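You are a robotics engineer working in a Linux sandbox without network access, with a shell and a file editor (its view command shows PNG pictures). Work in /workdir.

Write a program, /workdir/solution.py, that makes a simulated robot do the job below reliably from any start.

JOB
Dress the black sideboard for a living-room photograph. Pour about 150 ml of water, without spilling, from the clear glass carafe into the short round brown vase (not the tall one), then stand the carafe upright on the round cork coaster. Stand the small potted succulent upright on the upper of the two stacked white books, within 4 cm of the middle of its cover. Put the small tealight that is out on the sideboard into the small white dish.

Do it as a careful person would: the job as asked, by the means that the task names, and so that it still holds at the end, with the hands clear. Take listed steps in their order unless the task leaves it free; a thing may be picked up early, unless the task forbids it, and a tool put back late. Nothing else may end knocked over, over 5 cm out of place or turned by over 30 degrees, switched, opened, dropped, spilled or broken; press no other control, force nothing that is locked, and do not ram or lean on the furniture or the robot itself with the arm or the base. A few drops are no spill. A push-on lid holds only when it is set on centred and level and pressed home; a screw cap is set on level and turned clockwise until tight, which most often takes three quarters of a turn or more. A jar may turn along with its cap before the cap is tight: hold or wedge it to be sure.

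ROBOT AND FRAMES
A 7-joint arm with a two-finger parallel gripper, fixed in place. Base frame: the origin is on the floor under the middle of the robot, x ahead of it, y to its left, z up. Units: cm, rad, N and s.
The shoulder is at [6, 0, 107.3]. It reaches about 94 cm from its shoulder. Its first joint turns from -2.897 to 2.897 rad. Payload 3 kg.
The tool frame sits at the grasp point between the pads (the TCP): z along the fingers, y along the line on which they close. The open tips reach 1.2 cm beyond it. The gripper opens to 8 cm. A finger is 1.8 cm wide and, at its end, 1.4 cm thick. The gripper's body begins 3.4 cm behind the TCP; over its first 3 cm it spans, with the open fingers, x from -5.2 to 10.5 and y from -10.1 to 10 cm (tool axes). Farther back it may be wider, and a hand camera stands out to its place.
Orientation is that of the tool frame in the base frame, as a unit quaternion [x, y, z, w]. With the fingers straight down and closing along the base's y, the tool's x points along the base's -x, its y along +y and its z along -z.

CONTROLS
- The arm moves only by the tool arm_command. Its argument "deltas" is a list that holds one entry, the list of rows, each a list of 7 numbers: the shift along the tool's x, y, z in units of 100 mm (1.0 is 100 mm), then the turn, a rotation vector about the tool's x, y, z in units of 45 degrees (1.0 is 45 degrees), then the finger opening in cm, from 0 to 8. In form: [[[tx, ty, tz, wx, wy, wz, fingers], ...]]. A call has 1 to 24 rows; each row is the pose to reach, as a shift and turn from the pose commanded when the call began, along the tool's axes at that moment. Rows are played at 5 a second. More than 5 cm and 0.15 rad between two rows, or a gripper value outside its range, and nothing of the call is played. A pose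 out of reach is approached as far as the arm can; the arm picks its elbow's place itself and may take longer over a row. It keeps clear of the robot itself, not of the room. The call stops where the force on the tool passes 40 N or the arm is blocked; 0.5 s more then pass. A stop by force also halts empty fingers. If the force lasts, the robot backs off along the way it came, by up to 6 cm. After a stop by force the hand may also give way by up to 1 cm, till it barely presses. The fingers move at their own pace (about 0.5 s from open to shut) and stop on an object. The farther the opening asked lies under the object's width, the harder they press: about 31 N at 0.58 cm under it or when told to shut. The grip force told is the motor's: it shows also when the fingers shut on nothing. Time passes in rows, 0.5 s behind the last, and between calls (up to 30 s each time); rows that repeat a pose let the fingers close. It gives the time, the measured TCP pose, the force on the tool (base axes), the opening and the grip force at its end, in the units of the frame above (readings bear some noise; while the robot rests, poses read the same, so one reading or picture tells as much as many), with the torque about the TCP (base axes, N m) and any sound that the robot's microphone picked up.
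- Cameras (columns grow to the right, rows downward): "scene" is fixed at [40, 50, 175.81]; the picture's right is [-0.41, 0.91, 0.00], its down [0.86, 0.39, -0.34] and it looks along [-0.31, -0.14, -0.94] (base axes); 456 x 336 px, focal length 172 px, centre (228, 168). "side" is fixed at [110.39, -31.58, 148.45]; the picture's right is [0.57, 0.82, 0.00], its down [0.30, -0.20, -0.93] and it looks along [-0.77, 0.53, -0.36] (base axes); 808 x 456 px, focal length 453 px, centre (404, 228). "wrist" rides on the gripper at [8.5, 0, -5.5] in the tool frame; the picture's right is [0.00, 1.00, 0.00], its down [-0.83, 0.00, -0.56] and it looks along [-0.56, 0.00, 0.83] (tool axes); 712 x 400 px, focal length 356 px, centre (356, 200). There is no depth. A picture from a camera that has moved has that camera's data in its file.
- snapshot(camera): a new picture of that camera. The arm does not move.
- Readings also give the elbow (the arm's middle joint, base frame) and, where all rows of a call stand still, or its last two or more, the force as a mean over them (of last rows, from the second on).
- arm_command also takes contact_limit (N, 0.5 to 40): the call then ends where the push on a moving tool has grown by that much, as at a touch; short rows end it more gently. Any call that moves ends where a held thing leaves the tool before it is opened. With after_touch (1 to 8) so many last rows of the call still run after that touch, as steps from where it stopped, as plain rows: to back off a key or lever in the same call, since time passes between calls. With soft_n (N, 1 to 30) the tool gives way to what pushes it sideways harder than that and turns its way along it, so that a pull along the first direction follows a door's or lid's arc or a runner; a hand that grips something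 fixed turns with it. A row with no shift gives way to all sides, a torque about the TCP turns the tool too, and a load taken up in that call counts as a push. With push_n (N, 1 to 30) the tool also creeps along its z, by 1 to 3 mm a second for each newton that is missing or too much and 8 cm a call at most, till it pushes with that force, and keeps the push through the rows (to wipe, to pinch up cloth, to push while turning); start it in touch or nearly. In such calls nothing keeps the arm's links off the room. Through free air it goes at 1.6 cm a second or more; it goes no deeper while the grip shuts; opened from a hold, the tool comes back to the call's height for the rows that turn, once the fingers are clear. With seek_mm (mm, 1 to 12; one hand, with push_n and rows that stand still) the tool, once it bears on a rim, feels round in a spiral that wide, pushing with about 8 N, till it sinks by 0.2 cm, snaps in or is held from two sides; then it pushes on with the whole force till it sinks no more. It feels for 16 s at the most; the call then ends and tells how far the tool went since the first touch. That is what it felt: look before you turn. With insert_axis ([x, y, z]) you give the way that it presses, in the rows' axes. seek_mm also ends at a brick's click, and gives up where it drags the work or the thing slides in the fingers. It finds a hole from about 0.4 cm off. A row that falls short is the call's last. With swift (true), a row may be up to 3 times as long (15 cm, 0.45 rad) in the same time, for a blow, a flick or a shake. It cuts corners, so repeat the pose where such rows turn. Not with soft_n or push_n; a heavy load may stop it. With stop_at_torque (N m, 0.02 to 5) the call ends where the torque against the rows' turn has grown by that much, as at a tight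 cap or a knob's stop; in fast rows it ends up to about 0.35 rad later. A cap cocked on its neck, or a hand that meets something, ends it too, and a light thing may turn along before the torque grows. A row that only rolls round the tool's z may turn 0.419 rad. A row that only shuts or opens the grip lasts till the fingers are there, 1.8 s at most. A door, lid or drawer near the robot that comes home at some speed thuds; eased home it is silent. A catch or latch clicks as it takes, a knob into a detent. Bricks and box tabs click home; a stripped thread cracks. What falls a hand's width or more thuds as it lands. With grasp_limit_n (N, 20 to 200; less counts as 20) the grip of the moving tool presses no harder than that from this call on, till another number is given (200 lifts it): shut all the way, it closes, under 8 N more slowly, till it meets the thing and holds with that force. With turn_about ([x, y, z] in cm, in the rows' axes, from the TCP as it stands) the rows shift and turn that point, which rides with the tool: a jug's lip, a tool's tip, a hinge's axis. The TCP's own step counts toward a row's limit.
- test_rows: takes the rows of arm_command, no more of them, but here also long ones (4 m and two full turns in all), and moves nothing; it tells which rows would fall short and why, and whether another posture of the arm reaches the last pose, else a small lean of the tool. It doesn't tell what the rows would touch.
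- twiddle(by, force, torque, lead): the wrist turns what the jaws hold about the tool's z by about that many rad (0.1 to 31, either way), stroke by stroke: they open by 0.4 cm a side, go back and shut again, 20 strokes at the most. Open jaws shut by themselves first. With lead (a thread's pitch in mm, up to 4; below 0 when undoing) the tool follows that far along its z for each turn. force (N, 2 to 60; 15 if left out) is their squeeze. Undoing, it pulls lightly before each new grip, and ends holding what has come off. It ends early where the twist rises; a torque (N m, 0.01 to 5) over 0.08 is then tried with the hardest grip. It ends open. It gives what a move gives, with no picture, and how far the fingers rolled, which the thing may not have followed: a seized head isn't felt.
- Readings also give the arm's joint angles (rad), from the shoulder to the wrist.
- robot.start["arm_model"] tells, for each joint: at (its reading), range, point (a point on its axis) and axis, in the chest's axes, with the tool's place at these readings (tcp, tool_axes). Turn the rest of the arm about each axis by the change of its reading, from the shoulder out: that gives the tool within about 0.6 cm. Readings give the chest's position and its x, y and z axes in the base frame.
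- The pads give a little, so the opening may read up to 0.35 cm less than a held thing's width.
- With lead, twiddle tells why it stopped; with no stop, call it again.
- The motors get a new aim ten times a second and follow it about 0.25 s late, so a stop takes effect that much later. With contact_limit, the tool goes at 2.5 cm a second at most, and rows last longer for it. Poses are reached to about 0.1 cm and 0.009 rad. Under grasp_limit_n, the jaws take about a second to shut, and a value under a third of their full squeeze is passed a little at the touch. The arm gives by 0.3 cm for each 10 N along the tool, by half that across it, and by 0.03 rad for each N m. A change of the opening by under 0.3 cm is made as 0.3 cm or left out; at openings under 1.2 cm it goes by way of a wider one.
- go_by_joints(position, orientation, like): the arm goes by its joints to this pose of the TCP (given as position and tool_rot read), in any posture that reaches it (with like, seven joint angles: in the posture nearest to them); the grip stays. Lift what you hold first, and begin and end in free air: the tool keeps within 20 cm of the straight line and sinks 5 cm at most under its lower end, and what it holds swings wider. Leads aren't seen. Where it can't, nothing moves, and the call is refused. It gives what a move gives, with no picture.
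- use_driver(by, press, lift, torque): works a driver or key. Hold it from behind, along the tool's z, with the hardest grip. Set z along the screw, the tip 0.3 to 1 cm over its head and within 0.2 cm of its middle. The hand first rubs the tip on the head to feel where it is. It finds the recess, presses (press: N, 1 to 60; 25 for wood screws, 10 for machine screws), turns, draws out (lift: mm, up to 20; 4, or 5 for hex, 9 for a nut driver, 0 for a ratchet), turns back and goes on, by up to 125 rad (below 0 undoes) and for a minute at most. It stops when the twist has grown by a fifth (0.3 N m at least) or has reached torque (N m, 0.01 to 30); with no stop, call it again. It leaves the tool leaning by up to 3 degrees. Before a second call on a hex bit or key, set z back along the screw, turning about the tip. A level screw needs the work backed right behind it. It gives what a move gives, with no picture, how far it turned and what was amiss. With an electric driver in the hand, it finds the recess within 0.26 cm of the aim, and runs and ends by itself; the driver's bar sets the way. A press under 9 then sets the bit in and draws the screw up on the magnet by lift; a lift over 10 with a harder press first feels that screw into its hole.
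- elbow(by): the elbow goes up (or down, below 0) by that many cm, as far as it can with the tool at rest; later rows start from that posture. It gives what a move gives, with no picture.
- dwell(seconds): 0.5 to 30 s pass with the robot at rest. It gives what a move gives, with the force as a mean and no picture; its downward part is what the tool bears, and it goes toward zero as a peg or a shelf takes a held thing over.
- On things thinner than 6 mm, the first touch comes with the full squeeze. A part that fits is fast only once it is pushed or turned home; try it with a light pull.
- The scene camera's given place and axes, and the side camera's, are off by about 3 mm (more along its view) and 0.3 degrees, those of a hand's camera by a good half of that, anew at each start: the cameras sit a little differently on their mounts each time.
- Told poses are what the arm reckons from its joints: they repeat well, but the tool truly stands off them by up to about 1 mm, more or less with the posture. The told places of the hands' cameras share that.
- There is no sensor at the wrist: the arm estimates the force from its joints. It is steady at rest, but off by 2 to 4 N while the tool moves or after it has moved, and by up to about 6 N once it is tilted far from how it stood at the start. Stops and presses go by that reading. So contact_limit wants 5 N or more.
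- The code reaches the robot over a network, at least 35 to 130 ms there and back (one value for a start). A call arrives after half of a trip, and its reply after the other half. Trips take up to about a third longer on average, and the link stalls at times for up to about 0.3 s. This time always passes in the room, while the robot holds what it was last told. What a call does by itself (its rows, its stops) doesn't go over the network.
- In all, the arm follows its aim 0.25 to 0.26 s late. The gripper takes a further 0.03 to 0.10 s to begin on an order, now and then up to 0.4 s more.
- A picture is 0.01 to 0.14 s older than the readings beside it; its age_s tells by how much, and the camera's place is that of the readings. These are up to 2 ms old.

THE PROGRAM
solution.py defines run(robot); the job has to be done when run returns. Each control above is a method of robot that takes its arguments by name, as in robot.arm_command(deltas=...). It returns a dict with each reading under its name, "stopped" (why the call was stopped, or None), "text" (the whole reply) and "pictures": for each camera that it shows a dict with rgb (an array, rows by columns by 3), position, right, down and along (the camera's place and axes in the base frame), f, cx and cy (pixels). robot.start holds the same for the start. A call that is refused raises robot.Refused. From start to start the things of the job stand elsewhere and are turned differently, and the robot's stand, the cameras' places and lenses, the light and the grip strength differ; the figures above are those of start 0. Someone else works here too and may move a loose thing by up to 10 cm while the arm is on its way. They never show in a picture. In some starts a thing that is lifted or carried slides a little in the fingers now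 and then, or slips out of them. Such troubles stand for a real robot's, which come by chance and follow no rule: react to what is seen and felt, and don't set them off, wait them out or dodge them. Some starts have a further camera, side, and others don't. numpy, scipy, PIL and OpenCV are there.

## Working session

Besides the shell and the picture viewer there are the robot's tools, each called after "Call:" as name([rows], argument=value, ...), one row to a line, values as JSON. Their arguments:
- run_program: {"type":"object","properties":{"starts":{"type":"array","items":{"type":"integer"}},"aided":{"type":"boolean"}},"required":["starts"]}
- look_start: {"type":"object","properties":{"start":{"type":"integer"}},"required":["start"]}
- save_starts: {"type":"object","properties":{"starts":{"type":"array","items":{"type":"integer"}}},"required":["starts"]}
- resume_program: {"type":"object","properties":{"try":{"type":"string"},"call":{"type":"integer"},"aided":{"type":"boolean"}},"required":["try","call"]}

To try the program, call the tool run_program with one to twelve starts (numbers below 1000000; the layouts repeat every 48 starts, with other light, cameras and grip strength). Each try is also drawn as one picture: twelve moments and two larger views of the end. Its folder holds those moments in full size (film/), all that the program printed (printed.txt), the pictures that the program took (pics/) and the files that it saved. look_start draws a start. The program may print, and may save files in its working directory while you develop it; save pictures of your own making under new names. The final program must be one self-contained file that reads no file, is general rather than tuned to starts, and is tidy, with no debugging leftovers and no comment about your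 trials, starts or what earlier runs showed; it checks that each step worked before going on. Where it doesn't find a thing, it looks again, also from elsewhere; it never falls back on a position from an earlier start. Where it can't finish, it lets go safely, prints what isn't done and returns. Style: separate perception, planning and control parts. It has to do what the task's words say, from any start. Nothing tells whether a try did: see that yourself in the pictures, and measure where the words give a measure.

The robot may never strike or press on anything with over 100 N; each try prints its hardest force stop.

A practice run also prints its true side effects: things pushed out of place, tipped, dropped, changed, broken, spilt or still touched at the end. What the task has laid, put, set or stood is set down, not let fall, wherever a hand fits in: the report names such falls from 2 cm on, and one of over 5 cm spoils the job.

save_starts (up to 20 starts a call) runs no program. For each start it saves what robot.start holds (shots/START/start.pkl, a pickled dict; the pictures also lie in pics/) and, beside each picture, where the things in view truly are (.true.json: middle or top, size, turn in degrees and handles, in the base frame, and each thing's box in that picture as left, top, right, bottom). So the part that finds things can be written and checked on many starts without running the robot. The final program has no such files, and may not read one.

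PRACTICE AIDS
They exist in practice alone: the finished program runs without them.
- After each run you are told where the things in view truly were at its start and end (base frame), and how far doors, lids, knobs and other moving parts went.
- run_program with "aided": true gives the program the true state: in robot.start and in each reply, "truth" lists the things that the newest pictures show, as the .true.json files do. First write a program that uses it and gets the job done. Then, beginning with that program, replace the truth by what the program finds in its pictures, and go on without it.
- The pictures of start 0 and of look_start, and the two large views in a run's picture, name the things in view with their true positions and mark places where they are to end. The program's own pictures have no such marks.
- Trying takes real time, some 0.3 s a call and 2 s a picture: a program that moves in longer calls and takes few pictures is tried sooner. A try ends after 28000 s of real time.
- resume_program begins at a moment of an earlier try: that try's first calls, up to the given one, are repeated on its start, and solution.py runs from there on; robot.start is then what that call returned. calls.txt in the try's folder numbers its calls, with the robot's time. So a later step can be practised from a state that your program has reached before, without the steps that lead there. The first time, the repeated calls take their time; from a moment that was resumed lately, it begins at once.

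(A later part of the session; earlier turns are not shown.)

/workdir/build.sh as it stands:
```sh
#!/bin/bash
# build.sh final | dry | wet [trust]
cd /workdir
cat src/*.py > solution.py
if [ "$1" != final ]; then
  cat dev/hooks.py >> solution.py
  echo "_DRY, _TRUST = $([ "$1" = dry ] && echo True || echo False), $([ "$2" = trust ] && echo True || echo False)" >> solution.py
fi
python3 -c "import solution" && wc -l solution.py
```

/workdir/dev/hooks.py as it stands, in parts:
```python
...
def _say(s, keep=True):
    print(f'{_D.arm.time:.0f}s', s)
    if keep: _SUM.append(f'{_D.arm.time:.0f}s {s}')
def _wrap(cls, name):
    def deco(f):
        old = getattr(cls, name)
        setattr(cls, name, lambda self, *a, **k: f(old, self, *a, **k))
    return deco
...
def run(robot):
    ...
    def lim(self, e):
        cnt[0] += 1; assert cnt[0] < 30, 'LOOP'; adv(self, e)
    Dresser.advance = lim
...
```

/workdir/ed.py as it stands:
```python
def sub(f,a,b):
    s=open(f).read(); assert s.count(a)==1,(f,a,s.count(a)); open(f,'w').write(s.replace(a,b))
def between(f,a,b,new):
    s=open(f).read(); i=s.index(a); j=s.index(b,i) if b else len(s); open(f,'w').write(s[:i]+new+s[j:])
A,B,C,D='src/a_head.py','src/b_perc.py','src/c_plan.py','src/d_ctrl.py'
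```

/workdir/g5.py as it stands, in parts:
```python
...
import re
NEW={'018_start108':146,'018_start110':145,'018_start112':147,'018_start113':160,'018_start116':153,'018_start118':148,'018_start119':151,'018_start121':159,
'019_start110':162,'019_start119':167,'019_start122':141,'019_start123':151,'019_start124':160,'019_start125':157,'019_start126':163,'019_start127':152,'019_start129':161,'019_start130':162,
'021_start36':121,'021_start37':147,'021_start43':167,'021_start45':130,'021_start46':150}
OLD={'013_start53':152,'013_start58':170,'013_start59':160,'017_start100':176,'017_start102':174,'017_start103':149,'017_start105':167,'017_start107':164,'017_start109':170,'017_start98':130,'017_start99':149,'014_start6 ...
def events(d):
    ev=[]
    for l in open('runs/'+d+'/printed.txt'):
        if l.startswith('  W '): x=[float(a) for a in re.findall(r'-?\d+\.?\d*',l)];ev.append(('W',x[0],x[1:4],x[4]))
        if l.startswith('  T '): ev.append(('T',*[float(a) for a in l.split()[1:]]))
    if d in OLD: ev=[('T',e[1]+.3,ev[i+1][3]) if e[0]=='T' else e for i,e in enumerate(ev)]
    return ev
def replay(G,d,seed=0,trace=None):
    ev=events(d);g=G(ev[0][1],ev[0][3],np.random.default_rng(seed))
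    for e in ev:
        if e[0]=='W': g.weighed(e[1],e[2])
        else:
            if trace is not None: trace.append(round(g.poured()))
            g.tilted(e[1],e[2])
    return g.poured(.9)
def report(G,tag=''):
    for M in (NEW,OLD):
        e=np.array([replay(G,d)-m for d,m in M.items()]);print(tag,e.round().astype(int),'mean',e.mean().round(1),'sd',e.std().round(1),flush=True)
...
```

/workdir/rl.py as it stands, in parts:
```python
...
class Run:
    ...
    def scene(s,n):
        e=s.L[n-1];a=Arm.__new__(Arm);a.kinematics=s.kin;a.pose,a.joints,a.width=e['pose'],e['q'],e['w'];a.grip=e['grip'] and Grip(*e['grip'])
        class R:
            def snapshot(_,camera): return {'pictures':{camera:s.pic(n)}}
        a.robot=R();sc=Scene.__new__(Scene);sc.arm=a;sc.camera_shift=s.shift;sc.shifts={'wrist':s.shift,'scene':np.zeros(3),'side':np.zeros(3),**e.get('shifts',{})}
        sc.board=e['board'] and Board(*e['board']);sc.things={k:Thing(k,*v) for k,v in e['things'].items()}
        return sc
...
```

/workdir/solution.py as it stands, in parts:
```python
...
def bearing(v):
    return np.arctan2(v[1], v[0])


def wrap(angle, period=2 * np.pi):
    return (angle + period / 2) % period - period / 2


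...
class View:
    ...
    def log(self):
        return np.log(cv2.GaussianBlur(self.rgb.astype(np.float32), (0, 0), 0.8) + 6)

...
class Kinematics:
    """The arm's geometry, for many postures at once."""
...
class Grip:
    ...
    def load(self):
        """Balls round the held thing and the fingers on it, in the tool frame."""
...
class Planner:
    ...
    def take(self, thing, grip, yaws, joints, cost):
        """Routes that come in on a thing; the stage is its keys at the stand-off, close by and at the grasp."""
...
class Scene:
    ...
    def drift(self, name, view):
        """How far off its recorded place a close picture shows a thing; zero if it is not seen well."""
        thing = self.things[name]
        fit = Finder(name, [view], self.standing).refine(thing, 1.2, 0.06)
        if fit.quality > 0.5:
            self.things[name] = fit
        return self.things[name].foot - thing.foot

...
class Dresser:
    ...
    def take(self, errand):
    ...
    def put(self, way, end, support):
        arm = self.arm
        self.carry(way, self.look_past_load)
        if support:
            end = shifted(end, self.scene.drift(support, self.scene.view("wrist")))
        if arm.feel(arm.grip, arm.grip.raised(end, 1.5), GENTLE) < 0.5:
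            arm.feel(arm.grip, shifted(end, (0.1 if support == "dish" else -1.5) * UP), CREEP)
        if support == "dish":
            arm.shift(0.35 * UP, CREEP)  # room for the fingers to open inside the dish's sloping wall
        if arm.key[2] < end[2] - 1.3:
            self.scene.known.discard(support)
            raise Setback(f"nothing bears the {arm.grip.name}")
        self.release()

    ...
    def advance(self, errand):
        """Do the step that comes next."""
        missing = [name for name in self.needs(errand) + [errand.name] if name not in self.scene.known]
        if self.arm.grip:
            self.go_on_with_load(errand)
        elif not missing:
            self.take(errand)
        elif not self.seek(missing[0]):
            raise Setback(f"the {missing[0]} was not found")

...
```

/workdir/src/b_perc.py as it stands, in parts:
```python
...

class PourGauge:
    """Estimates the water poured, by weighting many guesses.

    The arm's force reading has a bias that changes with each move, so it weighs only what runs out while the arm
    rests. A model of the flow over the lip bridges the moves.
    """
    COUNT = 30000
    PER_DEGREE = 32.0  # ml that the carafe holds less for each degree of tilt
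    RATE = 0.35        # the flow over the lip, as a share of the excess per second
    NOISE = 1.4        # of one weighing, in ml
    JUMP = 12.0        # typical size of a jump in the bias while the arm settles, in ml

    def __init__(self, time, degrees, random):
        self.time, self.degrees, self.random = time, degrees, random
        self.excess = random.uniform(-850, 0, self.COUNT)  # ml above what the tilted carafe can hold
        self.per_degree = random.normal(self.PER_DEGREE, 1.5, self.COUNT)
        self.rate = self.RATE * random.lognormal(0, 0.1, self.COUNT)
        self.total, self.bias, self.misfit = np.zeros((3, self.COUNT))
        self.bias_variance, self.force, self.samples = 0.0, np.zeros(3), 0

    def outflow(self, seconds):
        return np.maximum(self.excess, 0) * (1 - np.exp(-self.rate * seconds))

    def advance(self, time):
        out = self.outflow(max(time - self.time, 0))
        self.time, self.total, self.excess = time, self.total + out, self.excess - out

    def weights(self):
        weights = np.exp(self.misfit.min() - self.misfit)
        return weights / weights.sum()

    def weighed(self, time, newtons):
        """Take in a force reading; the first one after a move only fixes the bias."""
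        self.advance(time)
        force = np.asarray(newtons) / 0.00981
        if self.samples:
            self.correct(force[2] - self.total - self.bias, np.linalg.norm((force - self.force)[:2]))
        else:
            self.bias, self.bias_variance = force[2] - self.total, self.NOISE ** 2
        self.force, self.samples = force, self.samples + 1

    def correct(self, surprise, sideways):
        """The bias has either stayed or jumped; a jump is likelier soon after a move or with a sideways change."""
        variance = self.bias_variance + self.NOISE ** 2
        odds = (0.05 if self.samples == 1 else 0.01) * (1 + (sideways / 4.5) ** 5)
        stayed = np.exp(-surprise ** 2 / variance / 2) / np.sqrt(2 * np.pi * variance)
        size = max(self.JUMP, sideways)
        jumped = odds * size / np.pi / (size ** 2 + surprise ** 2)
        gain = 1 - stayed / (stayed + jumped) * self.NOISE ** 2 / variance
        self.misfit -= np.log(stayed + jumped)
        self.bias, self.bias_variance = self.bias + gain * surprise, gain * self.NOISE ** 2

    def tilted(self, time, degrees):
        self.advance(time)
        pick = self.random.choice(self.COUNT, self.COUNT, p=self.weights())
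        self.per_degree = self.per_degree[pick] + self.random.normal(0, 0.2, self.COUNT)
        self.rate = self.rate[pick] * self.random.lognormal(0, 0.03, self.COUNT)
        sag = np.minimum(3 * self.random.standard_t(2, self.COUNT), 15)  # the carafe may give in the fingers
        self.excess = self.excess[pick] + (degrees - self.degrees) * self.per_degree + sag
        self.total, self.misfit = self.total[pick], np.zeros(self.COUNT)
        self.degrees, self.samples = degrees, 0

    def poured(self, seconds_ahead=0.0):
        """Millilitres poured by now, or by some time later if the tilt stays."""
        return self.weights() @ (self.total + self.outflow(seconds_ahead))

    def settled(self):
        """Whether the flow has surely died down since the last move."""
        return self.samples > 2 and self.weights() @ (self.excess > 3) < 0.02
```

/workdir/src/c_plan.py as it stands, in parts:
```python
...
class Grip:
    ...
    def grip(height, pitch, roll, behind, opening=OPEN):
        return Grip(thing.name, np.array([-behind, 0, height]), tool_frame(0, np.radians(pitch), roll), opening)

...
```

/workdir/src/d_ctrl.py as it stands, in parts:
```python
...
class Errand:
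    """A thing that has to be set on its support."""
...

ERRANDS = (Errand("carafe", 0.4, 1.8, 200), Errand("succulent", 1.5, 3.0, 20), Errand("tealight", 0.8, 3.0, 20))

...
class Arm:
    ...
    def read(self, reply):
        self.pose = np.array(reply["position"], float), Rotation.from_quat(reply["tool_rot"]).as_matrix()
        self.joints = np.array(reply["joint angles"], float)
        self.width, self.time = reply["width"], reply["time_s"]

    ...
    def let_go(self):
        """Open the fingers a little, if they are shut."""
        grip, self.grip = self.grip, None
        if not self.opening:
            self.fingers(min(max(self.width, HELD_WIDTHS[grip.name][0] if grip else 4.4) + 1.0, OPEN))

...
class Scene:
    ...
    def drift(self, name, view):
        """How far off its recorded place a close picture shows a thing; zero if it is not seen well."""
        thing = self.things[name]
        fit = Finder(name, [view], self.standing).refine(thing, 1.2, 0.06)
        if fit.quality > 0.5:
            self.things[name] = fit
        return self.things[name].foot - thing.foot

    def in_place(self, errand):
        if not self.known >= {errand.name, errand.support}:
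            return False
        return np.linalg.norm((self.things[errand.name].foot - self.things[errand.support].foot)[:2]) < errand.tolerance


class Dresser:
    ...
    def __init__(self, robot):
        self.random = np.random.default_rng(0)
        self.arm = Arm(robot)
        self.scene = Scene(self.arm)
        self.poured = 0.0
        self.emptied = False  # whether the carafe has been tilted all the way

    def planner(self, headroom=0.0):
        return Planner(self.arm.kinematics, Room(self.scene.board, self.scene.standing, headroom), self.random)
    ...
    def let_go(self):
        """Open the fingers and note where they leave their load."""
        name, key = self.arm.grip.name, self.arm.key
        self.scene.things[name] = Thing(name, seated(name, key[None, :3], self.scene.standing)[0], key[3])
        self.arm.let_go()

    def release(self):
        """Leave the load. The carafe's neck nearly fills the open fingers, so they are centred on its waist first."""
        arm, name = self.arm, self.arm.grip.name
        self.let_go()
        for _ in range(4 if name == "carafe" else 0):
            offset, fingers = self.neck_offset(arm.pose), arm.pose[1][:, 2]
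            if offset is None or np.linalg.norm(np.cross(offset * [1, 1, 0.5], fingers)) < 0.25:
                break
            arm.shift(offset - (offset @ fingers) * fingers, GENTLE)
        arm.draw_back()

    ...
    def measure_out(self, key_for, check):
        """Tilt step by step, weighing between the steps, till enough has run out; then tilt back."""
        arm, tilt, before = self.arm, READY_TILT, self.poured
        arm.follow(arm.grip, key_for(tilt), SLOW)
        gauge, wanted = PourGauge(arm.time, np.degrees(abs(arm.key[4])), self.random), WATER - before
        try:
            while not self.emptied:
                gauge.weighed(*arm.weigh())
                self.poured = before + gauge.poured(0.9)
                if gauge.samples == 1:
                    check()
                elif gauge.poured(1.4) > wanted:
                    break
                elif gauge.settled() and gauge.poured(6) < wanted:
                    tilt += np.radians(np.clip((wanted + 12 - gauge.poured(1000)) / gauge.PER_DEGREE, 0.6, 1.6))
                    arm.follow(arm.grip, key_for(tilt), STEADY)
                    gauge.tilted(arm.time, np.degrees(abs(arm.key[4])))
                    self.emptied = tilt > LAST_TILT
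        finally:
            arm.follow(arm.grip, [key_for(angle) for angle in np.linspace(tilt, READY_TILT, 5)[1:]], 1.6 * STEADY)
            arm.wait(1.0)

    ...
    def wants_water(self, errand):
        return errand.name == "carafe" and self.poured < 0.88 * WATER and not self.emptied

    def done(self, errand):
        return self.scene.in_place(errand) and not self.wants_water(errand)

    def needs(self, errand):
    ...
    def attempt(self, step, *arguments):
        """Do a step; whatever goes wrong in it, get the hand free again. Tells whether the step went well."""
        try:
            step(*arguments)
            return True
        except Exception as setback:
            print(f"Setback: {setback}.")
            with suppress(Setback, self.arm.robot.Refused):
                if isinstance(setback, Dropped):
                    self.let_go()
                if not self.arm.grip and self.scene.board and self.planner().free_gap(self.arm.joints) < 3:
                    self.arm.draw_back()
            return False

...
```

```bash
cd /workdir && export OMP_NUM_THREADS=1 OPENBLAS_NUM_THREADS=1 && rm -rf src_bak4 && cp -r src src_bak4 && cat > e1.py <<'E'
from ed import *
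s=open(B).read()
s=s[:s.index('class PourGauge:')]+'''class PourGauge:
    """Estimates the water poured, by weighting many guesses.

    The arm's force reading has a bias that drifts and that changes with each move, so it shows only the flow while
    the arm rests. A model of the flow over the lip bridges the moves.
    """
    COUNT = 40000
    RATE = 0.3   # the flow over the lip, as a share of the excess per second
    NOISE = 1.5  # typical change of the reading from one weighing to the next, in ml

    def __init__(self, time, degrees, random):
        self.time, self.degrees, self.random = time, degrees, random
        self.excess = random.uniform(-950, 0, self.COUNT)  # ml above what the tilted carafe can hold
        self.size = random.normal(1, 0.05, self.COUNT)
        self.rate = self.RATE * random.lognormal(0, 0.1, self.COUNT)
        self.total, self.misfit = np.zeros((2, self.COUNT))
        self.force, self.samples = np.zeros(3), 0

    @property
    def per_degree(self):
        """How many ml less the carafe holds if it is tilted one degree farther."""
        return 30.0 - 1.3 * (self.degrees - 87)

    def outflow(self, seconds):
        return np.maximum(self.excess, 0) * (1 - np.exp(-self.rate * seconds))

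    def advance(self, time):
        out = self.outflow(max(time - self.time, 0))
        self.time, self.total, self.excess = time, self.total + out, self.excess - out
        return out

    def weights(self, sharpness=1.0):
        weights = np.exp(sharpness * (self.misfit.min() - self.misfit))
        return weights / weights.sum()

    def weighed(self, time, newtons):
        """Take in a force reading. Water changes it only upward, so a sideways change tells of a jump in the bias."""
        out, force = self.advance(time), np.asarray(newtons) / 0.00981
        if self.samples:
            change = force - self.force
            noise = max(self.NOISE, 0.4 * np.linalg.norm(change[:2]))
            self.misfit += 2 * np.log1p(((change[2] - out) / noise) ** 2 / 3)
        self.force, self.samples = force, self.samples + 1

    def tilted(self, time, degrees):
        """Take in a move. Some unlikely guesses are kept, since what looked like a flow may prove to be drift."""
        self.advance(time)
        pick = self.random.choice(self.COUNT, self.COUNT, p=self.weights(0.5))
        self.size, self.rate, self.total = self.size[pick], self.rate[pick], self.total[pick]
        sag = np.minimum(3 * self.random.standard_t(3, self.COUNT), 20)  # the carafe may give in the fingers
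        self.excess = self.excess[pick] + (degrees - self.degrees) * self.per_degree * self.size + sag
        self.misfit, self.degrees, self.samples = 0.5 * self.misfit[pick], degrees, 0

    def poured(self, seconds_ahead=0.0):
        """Millilitres poured by now, or by some time later if the tilt stays."""
        return self.weights() @ (self.total + self.outflow(seconds_ahead))

    def settled(self):
        """Whether the flow has surely died down since the last move."""
        return self.samples > 2 and self.weights() @ (self.excess > 4) < 0.02
'''
open(B,'w').write(s)
sub(D,'gauge.PER_DEGREE','gauge.per_degree')
sub(D,'Errand("succulent", 1.5, 3.0, 20)','Errand("succulent", 1.5, 3.0, 35)')
sub(D,'''        self.emptied = False  # whether the carafe has been tilted all the way
''','''        self.emptied = False  # whether the carafe has been tilted all the way
        self.fallen = set()   # names of things that have slipped out and not been set down since
''')
sub(D,'''        arm, name = self.arm, self.arm.grip.name
        self.let_go()
''','''        arm, name = self.arm, self.arm.grip.name
        self.let_go()
        self.fallen.discard(name)
''')
sub(D,'''        return self.scene.in_place(errand) and not self.wants_water(errand)
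''','''        return self.scene.in_place(errand) and not self.wants_water(errand) and errand.name not in self.fallen
''')
sub(D,'''                if isinstance(setback, Dropped):
''','''                if isinstance(setback, Dropped):
                    self.fallen.add(self.arm.grip.name)
''')
E
python3 e1.py; awk 'length>120' src/*.py; cat > g7.py <<'E'
from g5 import *
t=time.time();report(PourGauge,'new');print(time.time()-t)
for d in ('021_start36','021_start45','021_start37','018_start116'): tr=[];print(d,round(replay(PourGauge,d,1,tr)),tr)
# closed loop on a simulated carafe, with the logged dry-step noise
segs=[]
for d in {**NEW,**OLD}:
    cur=[]
    for e in events(d):
        if e[0]=='T':
            if len(cur)>1: segs.append(np.diff(cur,axis=0))
            cur=[]
        elif e[3]<81.6: cur.append(e[2])
later=np.vstack([s[1:] for s in segs]);R=np.random.default_rng(1)
def loop(sag=0):
    on,k,rate=R.uniform(80,88),R.normal(1,.05),.3*R.lognormal(0,.12);cap=lambda a:-k*(31*(a-87)-.65*(a-87)**2)
    t,cmd,tot,V=0,70.,0,cap(on);true=70.;g=PourGauge(0,70.,R);b=np.zeros(3);nz=[np.zeros(3)]+list(segs[R.integers(len(segs))]);off=0
    def run(dt):
        nonlocal t,tot,V;o=max(V-cap(true),0)*(1-np.exp(-rate*dt));t+=dt;tot+=o;V-=o
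    while cmd<102:
        run(.75 if not g.samples else 1.05);b=b+(nz.pop(0) if nz else later[R.integers(len(later))]);g.weighed(t,b+[0,0,tot*.00981])
        if g.samples==1: continue
        if g.poured(1.4)>150: break
        if g.settled() and g.poured(6)<150:
            cmd+=np.clip((162-g.poured(1000))/g.per_degree,.6,1.6);run(1.05);m=cmd+R.normal(0,.15)
            if tot>40: off=sag
            true=m+R.normal(0,.1)-off;g.tilted(t,m);b=R.normal(0,1,3);nz=[np.zeros(3)]+list(segs[R.integers(len(segs))])
    run(.9);return tot
for sag,n in ((0,400),(2,60)):
    x=np.array([loop(sag) for _ in range(n)]);print('sim sag',sag,x.mean().round(),x.std().round(1),np.percentile(x,[0,1,5,95,99,100]).round())
E
python3 g7.py
```

```text
new [ -3   0   0  -4  -9   0 -10  -4  -3 -20  -1   5 -27  -5 -10  -1   0  10   7  -2 -19 -10  -5] mean -4.8 sd 8.3
new [  2 -23 -26 -10 -16 -12 -17 -12 -33  16   7   9 -10  -4  -2  -2 -19] mean -8.8 sd 12.8
6.010764122009277
021_start36 128 [0, 0, 0, 0, 2, 0, 5, 0, 0, 2, 36, 97, 115]
021_start45 120 [0, 0, 0, 0, 0, 0, 0, 3, 6, 0, 0, 46, 116]
021_start37 146 [0, 0, 0, 0, 0, 0, 5, 0, 0, 19, 66, 118]
018_start116 145 [0, 0, 0, 0, 0, 0, 0, 0, 0, 2, 62, 108]
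sim sag 0 151.0 9.3 [125. 131. 136. 167. 174. 176.]
sim sag 2 147.0 15.8 [115. 118. 124. 177. 194. 209.]
```

```bash
cd /workdir && cat > e1.py <<'E'
from ed import *
sub(D,'''        self.let_go()
        self.fallen.discard(name)
''','''        self.let_go()
''')
sub(D,'# names of things that have slipped out and not been set down since','# names of things that slipped out; they are taken again even if they fell into place')
sub(D,'''        elif not missing:
            self.take(errand)
''','''        elif not missing:
            self.fallen.discard(errand.name)
            self.take(errand)
''')
E
python3 e1.py; awk 'length>120' src/*.py; ./build.sh wet; cat >> solution.py <<'E'
_ONCE = set()
@_wrap(Dresser, 'release')
def _(old, self):
    n = self.arm.grip.name; old(self)
    if n not in _ONCE: _ONCE.add(n); self.fallen.add(n); _say('MARK ' + n)
E
```

```text
1842 solution.py
```

Call:
run_program(starts=[144,145,146,147], aided=true)

```text
start 144: the program ran to its end; ended at 436 s after 373 calls; force stops 0; side effects: none; picture: runs/022_start144/film.png
truly, at the start (base frame, cm): carafe middle [38.4, 40.1, 110.8], turned -99.0 degrees; round vase middle [13.9, 85.9, 106.7], turned -103.0 degrees; coaster middle [54.4, 47.4, 98.5], turned 114.0 degrees; succulent middle [46.5, 22.6, 103.4], turned 59.0 degrees; travel guide middle [17.9, 53.2, 102.7], turned -41.0 degrees; tealight middle [66.3, -1.5, 99.0], turned 45.0 degrees; trinket dish middle [62.6, 34.0, 99.4], turned -136.0 degrees
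truly, at the end (base frame, cm): carafe middle [54.8, 47.3, 111.4], turned -75.0 degrees; round vase middle [13.9, 85.9, 106.7], turned -103.0 degrees; coaster middle [54.4, 47.4, 98.5], turned 114.0 degrees; succulent middle [20.0, 51.3, 109.4], turned 77.0 degrees; travel guide middle [17.9, 53.2, 102.7], turned -41.0 degrees; tealight middle [62.7, 33.9, 99.8], turned 77.0 degrees; trinket dish middle [62.6, 34.0, 99.4], turned -136.0 degrees
truly, parts that move: travel guide cover turns from 0 (shut) to 178 (open) degrees: -0 at the start, -0 to -0 on the way, -0 at the end; gardening book cover turns from 0 (shut) to 178 (open) degrees: -0 at the start, -0 to -0 on the way, -0 at the end; top drawer slides from 0 (shut) to 300 (open) mm: 0 at the start, 0 to 0 on the way, 0 at the end; radio volume knob turns from 0 (shut) to 270 (open) degrees: 0 at the start, 0 to 0 on the way, 0 at the end; radio tuning knob turns from 0 (shut) to 270 (open) degrees: 0 at the start, 0 to 0 on the way, 0 at the end
                                                                                                                                                                                                                                                                                                                                                                                                                                                                                                                                                                                                                                                                                                                                                                                                                                                                                                                                                                                                                                                                                                                                                                                                                                                                                                                                                                                                                             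                                                                                                                                                                                                                                                                                                                                                                                                                                                                                                                                                                                                                                                                                                20s go refused; 20s go refused; 27s go off; 60s took w7.08; 175s poured 161; 206s MARK carafe; 230s took w6.97; 269s took w7.7; 271s FORCE [-2.6, -2.0, 15.2] carry; 271s ! carry: the succulent slipped out of the fingers; 300s FORCE [-2.9, -3.4, 12.8] close_on; 309s took w7.7; 330s MARK succulent; 351s took w7.7; 368s ! look_at: the books moved; 377s go off; 398s took w3.7; 419s MARK tealight; 424s ! take: there is no free way to the tealight END 435s

start 145: the program ran to its end; ended at 442 s after 380 calls; force stops 0; side effects: none; picture: runs/022_start145/film.png
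truly, at the start (base frame, cm): carafe middle [41.2, 6.1, 110.8], turned -78.0 degrees; round vase middle [38.9, 56.8, 106.7], turned 0.0 degrees; coaster middle [63.0, 9.7, 98.5], turned 0.0 degrees; succulent middle [42.5, -13.0, 103.4], turned 93.0 degrees; travel guide middle [49.9, 34.7, 102.7], turned -86.0 degrees; tealight middle [40.0, -37.6, 99.0], turned 114.0 degrees; trinket dish middle [63.6, -4.4, 99.4], turned 31.0 degrees
truly, at the end (base frame, cm): carafe middle [62.8, 9.6, 111.4], turned -108.0 degrees; round vase middle [38.9, 56.8, 106.7], turned 0.0 degrees; coaster middle [63.0, 9.7, 98.5], turned 0.0 degrees; succulent middle [49.9, 34.7, 109.4], turned 106.0 degrees; travel guide middle [49.9, 34.7, 102.7], turned -86.0 degrees; tealight middle [63.5, -4.2, 99.8], turned 136.0 degrees; trinket dish middle [63.6, -4.4, 99.4], turned 31.0 degrees
truly, parts that move: travel guide cover turns from 0 (shut) to 178 (open) degrees: -0 at the start, -0 to -0 on the way, -0 at the end; radio volume knob turns from 0 (shut) to 270 (open) degrees: 0 at the start, 0 to 0 on the way, 0 at the end; radio tuning knob turns from 0 (shut) to 270 (open) degrees: 0 at the start, 0 to 0 on the way, 0 at the end; gardening book cover turns from 0 (shut) to 178 (open) degrees: -0 at the start, -0 to -0 on the way, -0 at the end; top drawer slides from 0 (shut) to 300 (open) mm: 0 at the start, 0 to 0 on the way, 0 at the end
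                                                                                                                                                                                                                                                                                                                                                                                                                                                                                                                                                                                                                                                                                                                                                                                                                                                                                                                                                                                                                                                                                                                                                                                                                                                                                                                                                                                                                                                                                                                                                                                                                                                                                                                                                                                                                                                                                                                                                                                                                                                                                           45s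 go refused; 62s took w7.12; 173s poured 154; 202s MARK carafe; 223s took w6.99; 265s took w7.7; 287s MARK succulent; 289s go off; 308s took w7.7; 310s ! carry: the succulent slipped out of the fingers; 318s TRUE succulent [49.8, 34.9, 109.4]->[49.6, 34.6, 109.4]; 337s took w7.71; 374s took w3.72; 379s ! carry: the tealight slipped out of the fingers; 383s ! look_at: the tealight moved; 400s took w3.72; 420s MARK tealight; 424s ! take: there is no free way to the tealight END 440s

start 146: the program ran to its end; ended at 385 s after 318 calls; force stops 0; side effects: none; picture: runs/022_start146/film.png
truly, at the start (base frame, cm): carafe middle [37.5, 35.1, 110.8], turned 165.0 degrees; round vase middle [14.9, 82.5, 106.7], turned 147.0 degrees; coaster middle [53.8, 53.5, 98.5], turned -96.0 degrees; succulent middle [52.7, 26.2, 103.4], turned -164.0 degrees; travel guide middle [29.4, 64.7, 102.7], turned -41.0 degrees; tealight middle [79.3, 15.3, 99.0], turned -162.0 degrees; trinket dish middle [65.5, 45.0, 99.4], turned -140.0 degrees
truly, at the end (base frame, cm): carafe middle [54.1, 53.4, 111.4], turned 173.0 degrees; round vase middle [14.9, 82.5, 106.7], turned 147.0 degrees; coaster middle [53.7, 53.5, 98.5], turned -96.0 degrees; succulent middle [29.6, 64.8, 109.4], turned -138.0 degrees; travel guide middle [29.4, 64.7, 102.7], turned -41.0 degrees; tealight middle [65.5, 44.6, 99.8], turned -121.0 degrees; trinket dish middle [65.5, 45.0, 99.4], turned -140.0 degrees
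truly, parts that move: travel guide cover turns from 0 (shut) to 178 (open) degrees: -0 at the start, -0 to -0 on the way, -0 at the end; gardening book cover turns from 0 (shut) to 178 (open) degrees: -0 at the start, -0 to -0 on the way, -0 at the end; top drawer slides from 0 (shut) to 300 (open) mm: 0 at the start, 0 to 0 on the way, 0 at the end; radio volume knob turns from 0 (shut) to 270 (open) degrees: 0 at the start, 0 to 0 on the way, 0 at the end; radio tuning knob turns from 0 (shut) to 270 (open) degrees: 0 at the start, 0 to 0 on the way, 0 at the end
                                                                                                                                                                                                                                                                                                                                                                                                                                                                                                                                                                                                                                                                                                                                                                                                                                                                                                                                                                                                                                                                                                                                                                                                                                                                                                                                                                                                                                                                                                                                                                                                                                                                                                                                                                                                                                                                                                  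                                                                                                                                                                                                                                                                                                                                                                                                                                                 22s go off; 24s go off; 74s took w7.14; 176s poured 149; 205s MARK carafe; 226s took w7.06; 266s took w7.7; 288s MARK succulent; 309s took w7.73; 349s took w3.7; 370s MARK tealight; 372s ! take: there is no free way to the tealight END 383s

start 147: the program ran to its end; ended at 507 s after 422 calls; force stops 0; side effects: none; picture: runs/022_start147/film.png
truly, at the start (base frame, cm): carafe middle [30.8, 46.4, 110.8], turned 55.0 degrees; round vase middle [3.1, 79.8, 106.7], turned -35.0 degrees; coaster middle [53.0, 53.1, 98.5], turned 2.0 degrees; succulent middle [41.9, 27.2, 103.4], turned -153.0 degrees; travel guide middle [19.9, 64.7, 102.7], turned -41.0 degrees; tealight middle [63.6, 4.4, 99.0], turned -121.0 degrees; trinket dish middle [67.3, 40.1, 99.4], turned -101.0 degrees
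truly, at the end (base frame, cm): carafe middle [53.3, 53.1, 111.4], turned 80.0 degrees; round vase middle [3.1, 79.8, 106.7], turned -35.0 degrees; coaster middle [53.0, 53.1, 98.5], turned 2.0 degrees; succulent middle [20.1, 64.6, 109.4], turned -120.0 degrees; travel guide middle [19.9, 64.7, 102.7], turned -41.0 degrees; tealight middle [67.3, 40.2, 99.8], turned 118.0 degrees; trinket dish middle [67.3, 40.1, 99.4], turned -101.0 degrees
truly, parts that move: travel guide cover turns from 0 (shut) to 178 (open) degrees: -0 at the start, -0 to -0 on the way, -0 at the end; gardening book cover turns from 0 (shut) to 178 (open) degrees: -0 at the start, -0 to -0 on the way, -0 at the end; top drawer slides from 0 (shut) to 300 (open) mm: 0 at the start, 0 to 0 on the way, 0 at the end; radio volume knob turns from 0 (shut) to 270 (open) degrees: 0 at the start, 0 to 0 on the way, 0 at the end; radio tuning knob turns from 0 (shut) to 270 (open) degrees: 0 at the start, 0 to 0 on the way, 0 at the end
                                                                                                                                                                                                                                                                                                                                                                                                                                                                                                                                                                                                                                                                                                                                                                                                                                                                                                                                                                                                                                                                                                                                                                                                                                                                                                                                                                                                                               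                                                                                                                                                                                                                                                                                                                                                                                                                                                                         24s go refused; 24s go refused; 24s go refused; 24s go refused; 24s go refused; 43s ! take: there is no free way to the carafe; 93s took w7.13; 101s ! carry: the carafe slid in the fingers; 129s MARK carafe; 129s go refused; 163s took w7.13; 264s poured 153; 297s go off; 309s TRUE succulent [41.9, 27.2, 103.4]->[48.7, 21.2, 103.4]; 309s ! take: the succulent is not where it was; 326s took w7.71; 348s MARK succulent; 368s took w7.71; 370s ! carry: the succulent slipped out of the fingers; 378s TRUE succulent [19.8, 64.7, 109.4]->[20.0, 63.5, 109.4]; 396s took w7.71; 442s took w3.71; 466s MARK tealight; 473s ! take: there is no free way to the tealight END 506s
```

```bash
cd /workdir && export OMP_NUM_THREADS=1 OPENBLAS_NUM_THREADS=1 && cp v/final_v1.py solution.py; python3 lv2.py runs/022_start*; for s in 144 145 147; do echo == $s; grep -B8 -A2 "^[0-9]*s ! carry: the succulent slipped" runs/022_start$s/printed.txt | grep "^   t" | sed 's/ q \[[^]]*\]//' | cut -c1-150; done; echo; grep -n "seen books\|seen succ\|s > put\|s > release" runs/022_start144/printed.txt | cut -c1-110; python3 - <<'E'
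from rl import *
r=Run('022_start144');last=None
for n,e in enumerate(r.L,1):
    b=e['things'].get('books')
    if b and (last is None or (b[0]!=last).any()): print(n,e['phase'],b[0],np.degrees(b[1]).round(1));last=b[0]
E
```

```text
022_start144 band 3.91 (8) -> 2.17 (14) drop 1.74 = 151 ml | top drop 1.77 = 153 ml
022_start145 band 3.95 (2) -> 2.09 (22) drop 1.85 = 160 ml | top drop 1.68 = 145 ml
022_start146 band 4.35 (4) -> 2.47 (14) drop 1.88 = 163 ml | top drop 1.75 = 151 ml
022_start147 band 3.99 (5) -> 2.33 (12) drop 1.66 = 144 ml | top drop 1.75 = 152 ml
== 144
   t 267.3 [ 46.58  22.62 106.32] F [0.4, -0.4, -0.6] w 7.98 0.1 
   t 268.9 [ 46.59  22.59 106.32] F [0.75, -0.64, -0.34] w 7.7 34.0 
   t 270.7 [ 46.58  22.64 109.85] F [-2.6, -2.0, 15.2] w 2.8 33.9 stopped in row 5: the held thing left the tool; the commanded pose is 
   t 273.5 [ 46.56  22.64 109.93] F [0.37, 0.06, -0.8] w 8.01 0.0 
== 145
   t 306.6 [ 49.85  34.98 112.31] F [1.3, 0.9, 0.2] w 8.0 0.2 
   t 308.2 [ 49.83  34.98 112.31] F [0.99, 0.94, 0.31] w 7.7 30.8 
   t 309.7 [ 49.9   34.99 116.32] F [0.9, 0.2, -0.9] w 2.55 0.1 stopped in row 3: the held thing left the tool; the commanded pose is 
   t 311.7 [ 49.89  35.01 116.31] F [1.18, -0.07, -1.03] w 8.0 0.1 
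== 147
   t 366.6 [ 19.91  64.7  112.28] F [0.5, 1.5, 1.5] w 8.0 0.0 
   t 368.1 [ 19.91  64.71 112.29] F [0.36, 1.55, 1.55] w 7.71 29.5 
   t 369.9 [ 20.03  64.73 116.38] F [0.4, 1.2, -0.3] w 0.0 23.6 stopped in row 3: the held thing left the tool; the commanded pose is 
   t 371.6 [ 20.02  64.73 116.41] F [-0.33, 0.23, -1.54] w 7.97 0.1 

13:  seen books [17.93 53.31 98.2 ] -41 q0.73 err [0.03 0.11]
14:  seen succulent [46.53 22.73 98.2 ] 81 q0.71 err [0.03 0.13]
294:180s > put
315:199s > release
352:230s > put
368:241s > release
388:  seen succulent [46.5  22.55 98.2 ] 81 q0.62 err [ 0.   -0.05]
392:  seen succulent [46.53 22.58 98.2 ] 82 q0.52 err [ 0.03 -0.02]
396:  seen succulent [46.53 22.58 98.2 ] 82 q0.49 err [ 0.03 -0.02]
401:269s > put
416:  seen succulent [46.67 22.52 98.2 ] 81 q0.68 err [-0.03  0.02]
424:  seen succulent [46.72 22.55 98.2 ] 81 q0.64 err [0.02 0.05]
428:  seen succulent [46.79 22.52 98.2 ] 81 q0.58 err [0.09 0.02]
432:  seen succulent [46.79 22.52 98.2 ] 81 q0.52 err [0.09 0.02]
439:  seen succulent [46.76 22.52 98.2 ] 81 q0.53 err [0.06 0.02]
447:309s > put
461:324s > release
473:  seen succulent [ 18.97  52.34 104.2 ] 100 q0.50 err [-0.03 -0.06]
481:  seen succulent [ 19.09  52.4  104.2 ] 99 q0.49 err [0.09 0.  ]
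485:  seen succulent [ 19.12  52.37 104.2 ] 98 q0.38 err [ 0.12 -0.03]
489:  seen succulent [ 19.02  52.37 104.2 ] 100 q0.31 err [ 0.02 -0.03]
494:351s > put
504:360s > release
514:  seen books [17.73 53.17 98.2 ] -41 q0.72 err [-0.17 -0.03]
523:  seen succulent [ 20.03  51.34 104.2 ] 99 q0.62 err [0.03 0.04]
552:398s > put
566:413s > release
6 look_at [17.93 53.31 98.2 ] -41.0
112 look_at [19.01 52.23 98.2 ] -42.1
126 look_at [20.03 51.33 98.2 ] -42.1
128 look_at [17.73 53.17 98.2 ] -40.9
```

```bash
cd /workdir && export OMP_NUM_THREADS=1 OPENBLAS_NUM_THREADS=1 && O=1 python3 rl.py 2 0.8 022_start144 111 125
```

```text
(no output)
```

View /workdir/v/a.jpg

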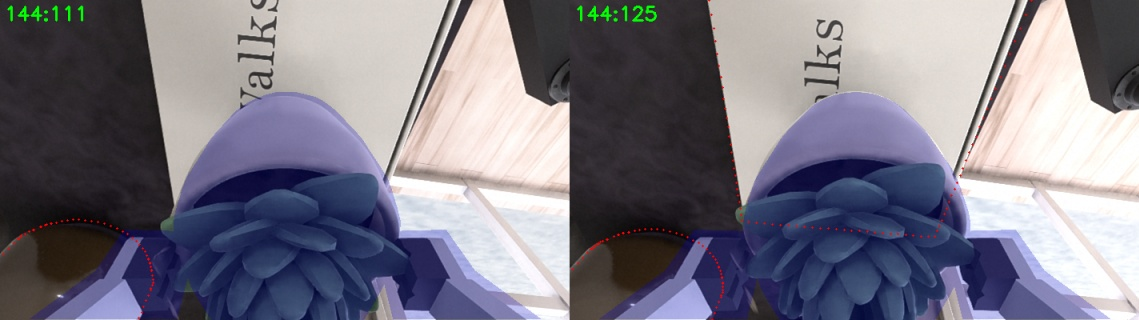

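```bash
cd /workdir && cat > e1.py <<'E'
from ed import *
sub(D,'''        """How far off its recorded place a close picture shows a thing; zero if it is not seen well."""
''','''        """How far off its recorded place a close picture shows a round thing; zero if it is not seen well."""
''')
sub(D,'''        if support:
            end = shifted''','''        if support in ("coaster", "dish"):  # of the books, too few edges show past the load to fix their place
            end = shifted''')
E
python3 e1.py; awk 'length>120' src/*.py; ./build.sh dry; sed -i "s/assert cnt\[0\] < 30/assert cnt[0] < 60/" solution.py; cat >> solution.py <<'E'
ERRANDS, MOST_STEPS, _LIFTS = ERRANDS[1:2], 40, [0]
@_wrap(Dresser, 'release')
def _(old, self):
    n = self.arm.grip.name; old(self); _LIFTS[0] += 1
    if _LIFTS[0] < 9: self.fallen.add(n)
E
```

```text
1842 solution.py
```

Call:
run_program(starts=[144,145,147,148], aided=true)

```text
start 144: the program ran to its end; ended at 409 s after 323 calls; force stops 0; side effects: none; picture: runs/023_start144/film.png
truly, at the start (base frame, cm): carafe middle [38.4, 40.1, 110.8], turned -99.0 degrees; round vase middle [13.9, 85.9, 106.7], turned -103.0 degrees; coaster middle [54.4, 47.4, 98.5], turned 114.0 degrees; succulent middle [46.5, 22.6, 103.4], turned 59.0 degrees; travel guide middle [17.9, 53.2, 102.7], turned -41.0 degrees; tealight middle [66.3, -1.5, 99.0], turned 45.0 degrees; trinket dish middle [62.6, 34.0, 99.4], turned -136.0 degrees
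truly, at the end (base frame, cm): carafe middle [38.4, 40.1, 110.8], turned -99.0 degrees; round vase middle [13.9, 85.9, 106.7], turned -103.0 degrees; coaster middle [54.4, 47.4, 98.5], turned 114.0 degrees; succulent middle [17.9, 53.4, 109.4], turned 70.0 degrees; travel guide middle [17.9, 53.2, 102.7], turned -41.0 degrees; tealight middle [66.3, -1.5, 99.0], turned 45.0 degrees; trinket dish middle [62.6, 34.0, 99.4], turned -136.0 degrees
truly, parts that move: radio volume knob turns from 0 (shut) to 270 (open) degrees: 0 at the start, 0 to 0 on the way, 0 at the end; radio tuning knob turns from 0 (shut) to 270 (open) degrees: 0 at the start, 0 to 0 on the way, 0 at the end; travel guide cover turns from 0 (shut) to 178 (open) degrees: -0 at the start, -0 to -0 on the way, -0 at the end; gardening book cover turns from 0 (shut) to 178 (open) degrees: -0 at the start, -0 to -0 on the way, -0 at the end; top drawer slides from 0 (shut) to 300 (open) mm: 0 at the start, 0 to 0 on the way, 0 at the end
                                                                                                                                                                                                                                                                                                                                                                                                                                                                                                                                                                                                                                                                                                                                                                                                                                                                                                                                                                                                                                                                                                                                                                                                                                                                                                                                                                                                                             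                                                                                                                                                                                                                                                                                                                                                                                                                                                                                                                                                                                               39s took w7.7; 65s go off; 70s TRUE succulent [18.0, 53.4, 109.4]->[14.8, 56.1, 109.4]; 70s ! take: the succulent is not where it was; 92s took w7.7; 126s took w7.7; 128s ! carry: the succulent slipped out of the fingers; 136s go off; 136s TRUE succulent [17.9, 53.2, 109.4]->[18.1, 52.6, 109.4]; 154s took w7.7; 155s ! carry: the succulent slipped out of the fingers; 163s TRUE succulent [18.1, 52.6, 109.4]->[17.5, 54.0, 109.4]; 181s took w7.67; 214s took w7.7; 248s took w7.7; 282s took w7.7; 316s took w7.7; 350s took w7.7; 384s took w7.7 END 407s

start 145: the program ran to its end; ended at 349 s after 284 calls; force stops 0; side effects: none; picture: runs/023_start145/film.png
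truly, at the start (base frame, cm): carafe middle [41.2, 6.1, 110.8], turned -78.0 degrees; round vase middle [38.9, 56.8, 106.7], turned 0.0 degrees; coaster middle [63.0, 9.7, 98.5], turned 0.0 degrees; succulent middle [42.5, -13.0, 103.4], turned 93.0 degrees; travel guide middle [49.9, 34.7, 102.7], turned -86.0 degrees; tealight middle [40.0, -37.6, 99.0], turned 114.0 degrees; trinket dish middle [63.6, -4.4, 99.4], turned 31.0 degrees
truly, at the end (base frame, cm): carafe middle [41.2, 6.1, 110.8], turned -78.0 degrees; round vase middle [38.9, 56.8, 106.7], turned 0.0 degrees; coaster middle [63.0, 9.7, 98.5], turned 0.0 degrees; succulent middle [49.9, 34.8, 109.4], turned 135.0 degrees; travel guide middle [49.9, 34.7, 102.7], turned -86.0 degrees; tealight middle [40.0, -37.6, 99.0], turned 114.0 degrees; trinket dish middle [63.6, -4.4, 99.4], turned 31.0 degrees
truly, parts that move: travel guide cover turns from 0 (shut) to 178 (open) degrees: -0 at the start, -0 to -0 on the way, -0 at the end; radio volume knob turns from 0 (shut) to 270 (open) degrees: 0 at the start, 0 to 0 on the way, 0 at the end; radio tuning knob turns from 0 (shut) to 270 (open) degrees: 0 at the start, 0 to 0 on the way, 0 at the end; gardening book cover turns from 0 (shut) to 178 (open) degrees: -0 at the start, -0 to -0 on the way, -0 at the end; top drawer slides from 0 (shut) to 300 (open) mm: 0 at the start, 0 to 0 on the way, 0 at the end
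                                                                                                                                                                                                                                                                                                                                                                                                                                                                                                                                                                                                                                                                                                                                                                                                                                                                                                                                                                                                                                                                                                                                                                                                                                                                                                                                                                                                                                                                                                                                                                                                                                                                                                                                                                                                                                                                                                                                                                                                                                                                                                                                                                                                                                                                                                                                                                                                                                         49s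 took w7.7; 90s took w7.71; 123s took w7.71; 156s took w7.71; 189s took w7.7; 222s took w7.71; 254s took w7.7; 289s took w7.71; 321s took w7.7 END 347s

start 147: the program ran to its end; ended at 476 s after 378 calls; force stops 0; side effects: none; picture: runs/023_start147/film.png
truly, at the start (base frame, cm): carafe middle [30.8, 46.4, 110.8], turned 55.0 degrees; round vase middle [3.1, 79.8, 106.7], turned -35.0 degrees; coaster middle [53.0, 53.1, 98.5], turned 2.0 degrees; succulent middle [41.9, 27.2, 103.4], turned -153.0 degrees; travel guide middle [19.9, 64.7, 102.7], turned -41.0 degrees; tealight middle [63.6, 4.4, 99.0], turned -121.0 degrees; trinket dish middle [67.3, 40.1, 99.4], turned -101.0 degrees
truly, at the end (base frame, cm): carafe middle [30.8, 46.4, 110.8], turned 55.0 degrees; round vase middle [3.1, 79.8, 106.7], turned -35.0 degrees; coaster middle [53.0, 53.1, 98.5], turned 2.0 degrees; succulent middle [19.8, 64.7, 109.4], turned -100.0 degrees; travel guide middle [19.9, 64.7, 102.7], turned -41.0 degrees; tealight middle [63.6, 4.4, 99.0], turned -121.0 degrees; trinket dish middle [67.3, 40.1, 99.4], turned -101.0 degrees
truly, parts that move: travel guide cover turns from 0 (shut) to 178 (open) degrees: -0 at the start, -0 to -0 on the way, -0 at the end; gardening book cover turns from 0 (shut) to 178 (open) degrees: -0 at the start, -0 to -0 on the way, -0 at the end; radio volume knob turns from 0 (shut) to 270 (open) degrees: 0 at the start, 0 to 0 on the way, 0 at the end; radio tuning knob turns from 0 (shut) to 270 (open) degrees: 0 at the start, 0 to 0 on the way, 0 at the end; top drawer slides from 0 (shut) to 300 (open) mm: 0 at the start, 0 to 0 on the way, 0 at the end
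                                                                                                                                                                                                                                                                                                                                                                                                                                                                                                                                                                                                                                                                                                                                                                                                                                                                                                                                                                                                                                                                                                                                                                                                                                                                                                                                                                                                                                                                                                                                                                                                                                                                                                                                                                                                                                                                                                                                                                                                                               24s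 go refused; 24s go refused; 24s go refused; 24s go refused; 24s go refused; 73s took w7.71; 124s FORCE [0.1, -0.8, 12.6] close_on; 133s took w7.71; 172s took w7.71; 173s ! carry: the succulent slipped out of the fingers; 182s TRUE succulent [19.9, 64.8, 109.4]->[19.0, 65.4, 109.4]; 204s took w7.71; 241s took w7.71; 278s took w7.77; 315s took w7.77; 352s took w7.71; 388s took w7.68; 389s ! carry: the succulent slipped out of the fingers; 397s TRUE succulent [19.8, 64.8, 109.4]->[19.5, 63.6, 109.4]; 416s took w7.71; 452s took w7.71 END 474s

start 148: the program ran to its end; ended at 320 s after 248 calls; force stops 0; side effects: succulent was let fall 4 cm into its place; picture: runs/023_start148/film.png
truly, at the start (base frame, cm): carafe middle [35.8, 28.8, 110.8], turned -133.0 degrees; round vase middle [24.1, 78.4, 106.7], turned 47.0 degrees; coaster middle [51.2, 43.7, 98.5], turned -23.0 degrees; succulent middle [51.2, 18.2, 103.4], turned 57.0 degrees; travel guide middle [26.8, 50.7, 102.7], turned -41.0 degrees; tealight middle [72.5, 2.0, 99.0], turned -153.0 degrees; trinket dish middle [64.6, 8.6, 99.4], turned -129.0 degrees
truly, at the end (base frame, cm): carafe middle [35.8, 28.8, 110.8], turned -133.0 degrees; round vase middle [24.1, 78.4, 106.7], turned 47.0 degrees; coaster middle [51.2, 43.7, 98.5], turned -23.0 degrees; succulent middle [26.2, 50.2, 109.4], turned 70.0 degrees; travel guide middle [26.8, 50.7, 102.7], turned -41.0 degrees; tealight middle [72.5, 2.0, 99.0], turned -153.0 degrees; trinket dish middle [64.6, 8.6, 99.4], turned -129.0 degrees
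truly, parts that move: radio volume knob turns from 0 (shut) to 270 (open) degrees: 0 at the start, 0 to 0 on the way, 0 at the end; radio tuning knob turns from 0 (shut) to 270 (open) degrees: 0 at the start, 0 to 0 on the way, 0 at the end; travel guide cover turns from 0 (shut) to 178 (open) degrees: -0 at the start, -0 to -0 on the way, -0 at the end; gardening book cover turns from 0 (shut) to 178 (open) degrees: -0 at the start, -0 to -0 on the way, -0 at the end
                                                                                                                                                                                                                                                                                                                                                                                                                                                                                                                                                                                                                                                                                                                                                                                                                                                                                                                                                                                                                                                                                                                                                                                                                                                                                                                                                                                                                                                                                                                                                                                                                                                                                                                                                                                                                                                                                                                                                                                                     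                                                                                                                                                                                                        44s took w7.69; 84s took w7.69; 121s took w7.72; 156s took w7.72; 191s took w7.69; 227s took w7.72; 247s go off; 262s took w7.69; 264s ! carry: the succulent slipped out of the fingers; 272s TRUE succulent [26.5, 50.8, 109.4]->[26.2, 50.0, 109.4]; 294s FORCE [0.0, -0.6, 15.6] close_on; 300s ! close_on: the fingers met something short of the succulent; 306s go off END 318s
```

```bash
cd /workdir && export OMP_NUM_THREADS=1 OPENBLAS_NUM_THREADS=1 && cp v/final_v1.py solution.py; cat > t36.py <<'E'
from rl import *
import re
rows=[]
for d in sorted(glob.glob('runs/01[4-9]_*')+glob.glob('runs/02[23]_*')):
    if not os.path.exists(d+'/log.pkl'): continue
    L=pickle.load(open(d+'/log.pkl','rb'));P=open(d+'/printed.txt').read().split('\n');n=0
    kin=Kinematics(load(0)[0])
    for i,l in enumerate(P):
        m=re.match(r'   pic (\d+)',l)
        if m: n=int(m[1])
        m=re.match(r'\d+s took w(7\.[5-9]\d*)$',l)
        if m:
            t=L[n-1]['truth']['succulent'];x=[float(a) for a in re.findall(r'-?\d+\.?\d*',P[i-1])];pos=np.array(x[1:4]);F=L[n-1]['pose'][1]
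            yaw=[v for k,v in t.items() if 'turn' in k or 'yaw' in k][0]
            off=(np.array(t['centre'])-pos)@F;rel=(np.degrees(bearing(F[:,1]))-yaw)%360
            nxt=[a for a in P[i+1:i+6] if a.startswith('   t')][0]
            rows.append((int('left the tool' in nxt),d[5:8]+d[14:],t['centre'][2]>106,x[8],rel,wrap(rel-22.5,45),off[0],off[2],float(m[1]),np.degrees(np.arccos(min(-F[2,2],1)))))
for r in rows:
    if r[0]: print('SLIP %s book=%d F%.0f rel %.0f (%.0f) dx %.2f dz %.2f w%.2f lean %.0f'%r[1:])
A=np.array([(r[0],)+r[2:] for r in rows],float)
for b in (0,1):
    for nm,m in (('<22',A[:,2]<22),('22-28',(A[:,2]>=22)&(A[:,2]<28)),('>28',A[:,2]>=28)): m=m&(A[:,1]==b);print('book',b,nm,int(A[m,0].sum()),'of',m.sum())
ok=A[A[:,0]==0];print('ok pct',np.percentile(ok[:,4:],[2,25,50,75,98],axis=0).T)
for k in range(4): m=(A[:,3]//45)%4==k;print('side',k,int(A[m,0].sum()),'of',m.sum())
E
python3 t36.py
```

```text
SLIP 019125 book=0 F19 rel 157 (-0) dx 0.02 dz 2.95 w7.73 lean 0
SLIP 022144 book=0 F34 rel 203 (0) dx -0.10 dz 2.92 w7.70 lean 0
SLIP 022145 book=1 F31 rel 292 (-0) dx -0.04 dz 2.91 w7.70 lean 0
SLIP 022147 book=1 F30 rel 22 (-1) dx -0.10 dz 2.89 w7.71 lean 0
SLIP 023144 book=1 F34 rel 67 (-0) dx 0.02 dz 2.90 w7.70 lean 0
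SLIP 023144 book=1 F34 rel 67 (-0) dx 0.01 dz 2.92 w7.70 lean 0
SLIP 023147 book=1 F30 rel 66 (-1) dx -0.03 dz 2.92 w7.71 lean 0
SLIP 023147 book=1 F30 rel 337 (-1) dx 0.08 dz 2.91 w7.68 lean 0
SLIP 023148 book=1 F33 rel 22 (-0) dx -0.09 dz 2.96 w7.69 lean 0
book 0 <22 1 of 51
book 0 22-28 0 of 1
book 0 >28 1 of 8
book 1 <22 0 of 0
book 1 22-28 0 of 1
book 1 >28 7 of 39
ok pct [[-1.41 -0.56 -0.42 -0.01  0.93]
 [-0.29 -0.14 -0.07  0.01  0.2 ]
 [ 2.57  2.88  2.91  2.95  2.99]
 [ 7.69  7.7   7.71  7.72  7.75]
 [ 0.    0.16  0.23  0.32  0.48]]
side 0 3 of 13
side 1 3 of 40
side 2 1 of 16
side 3 2 of 31
```

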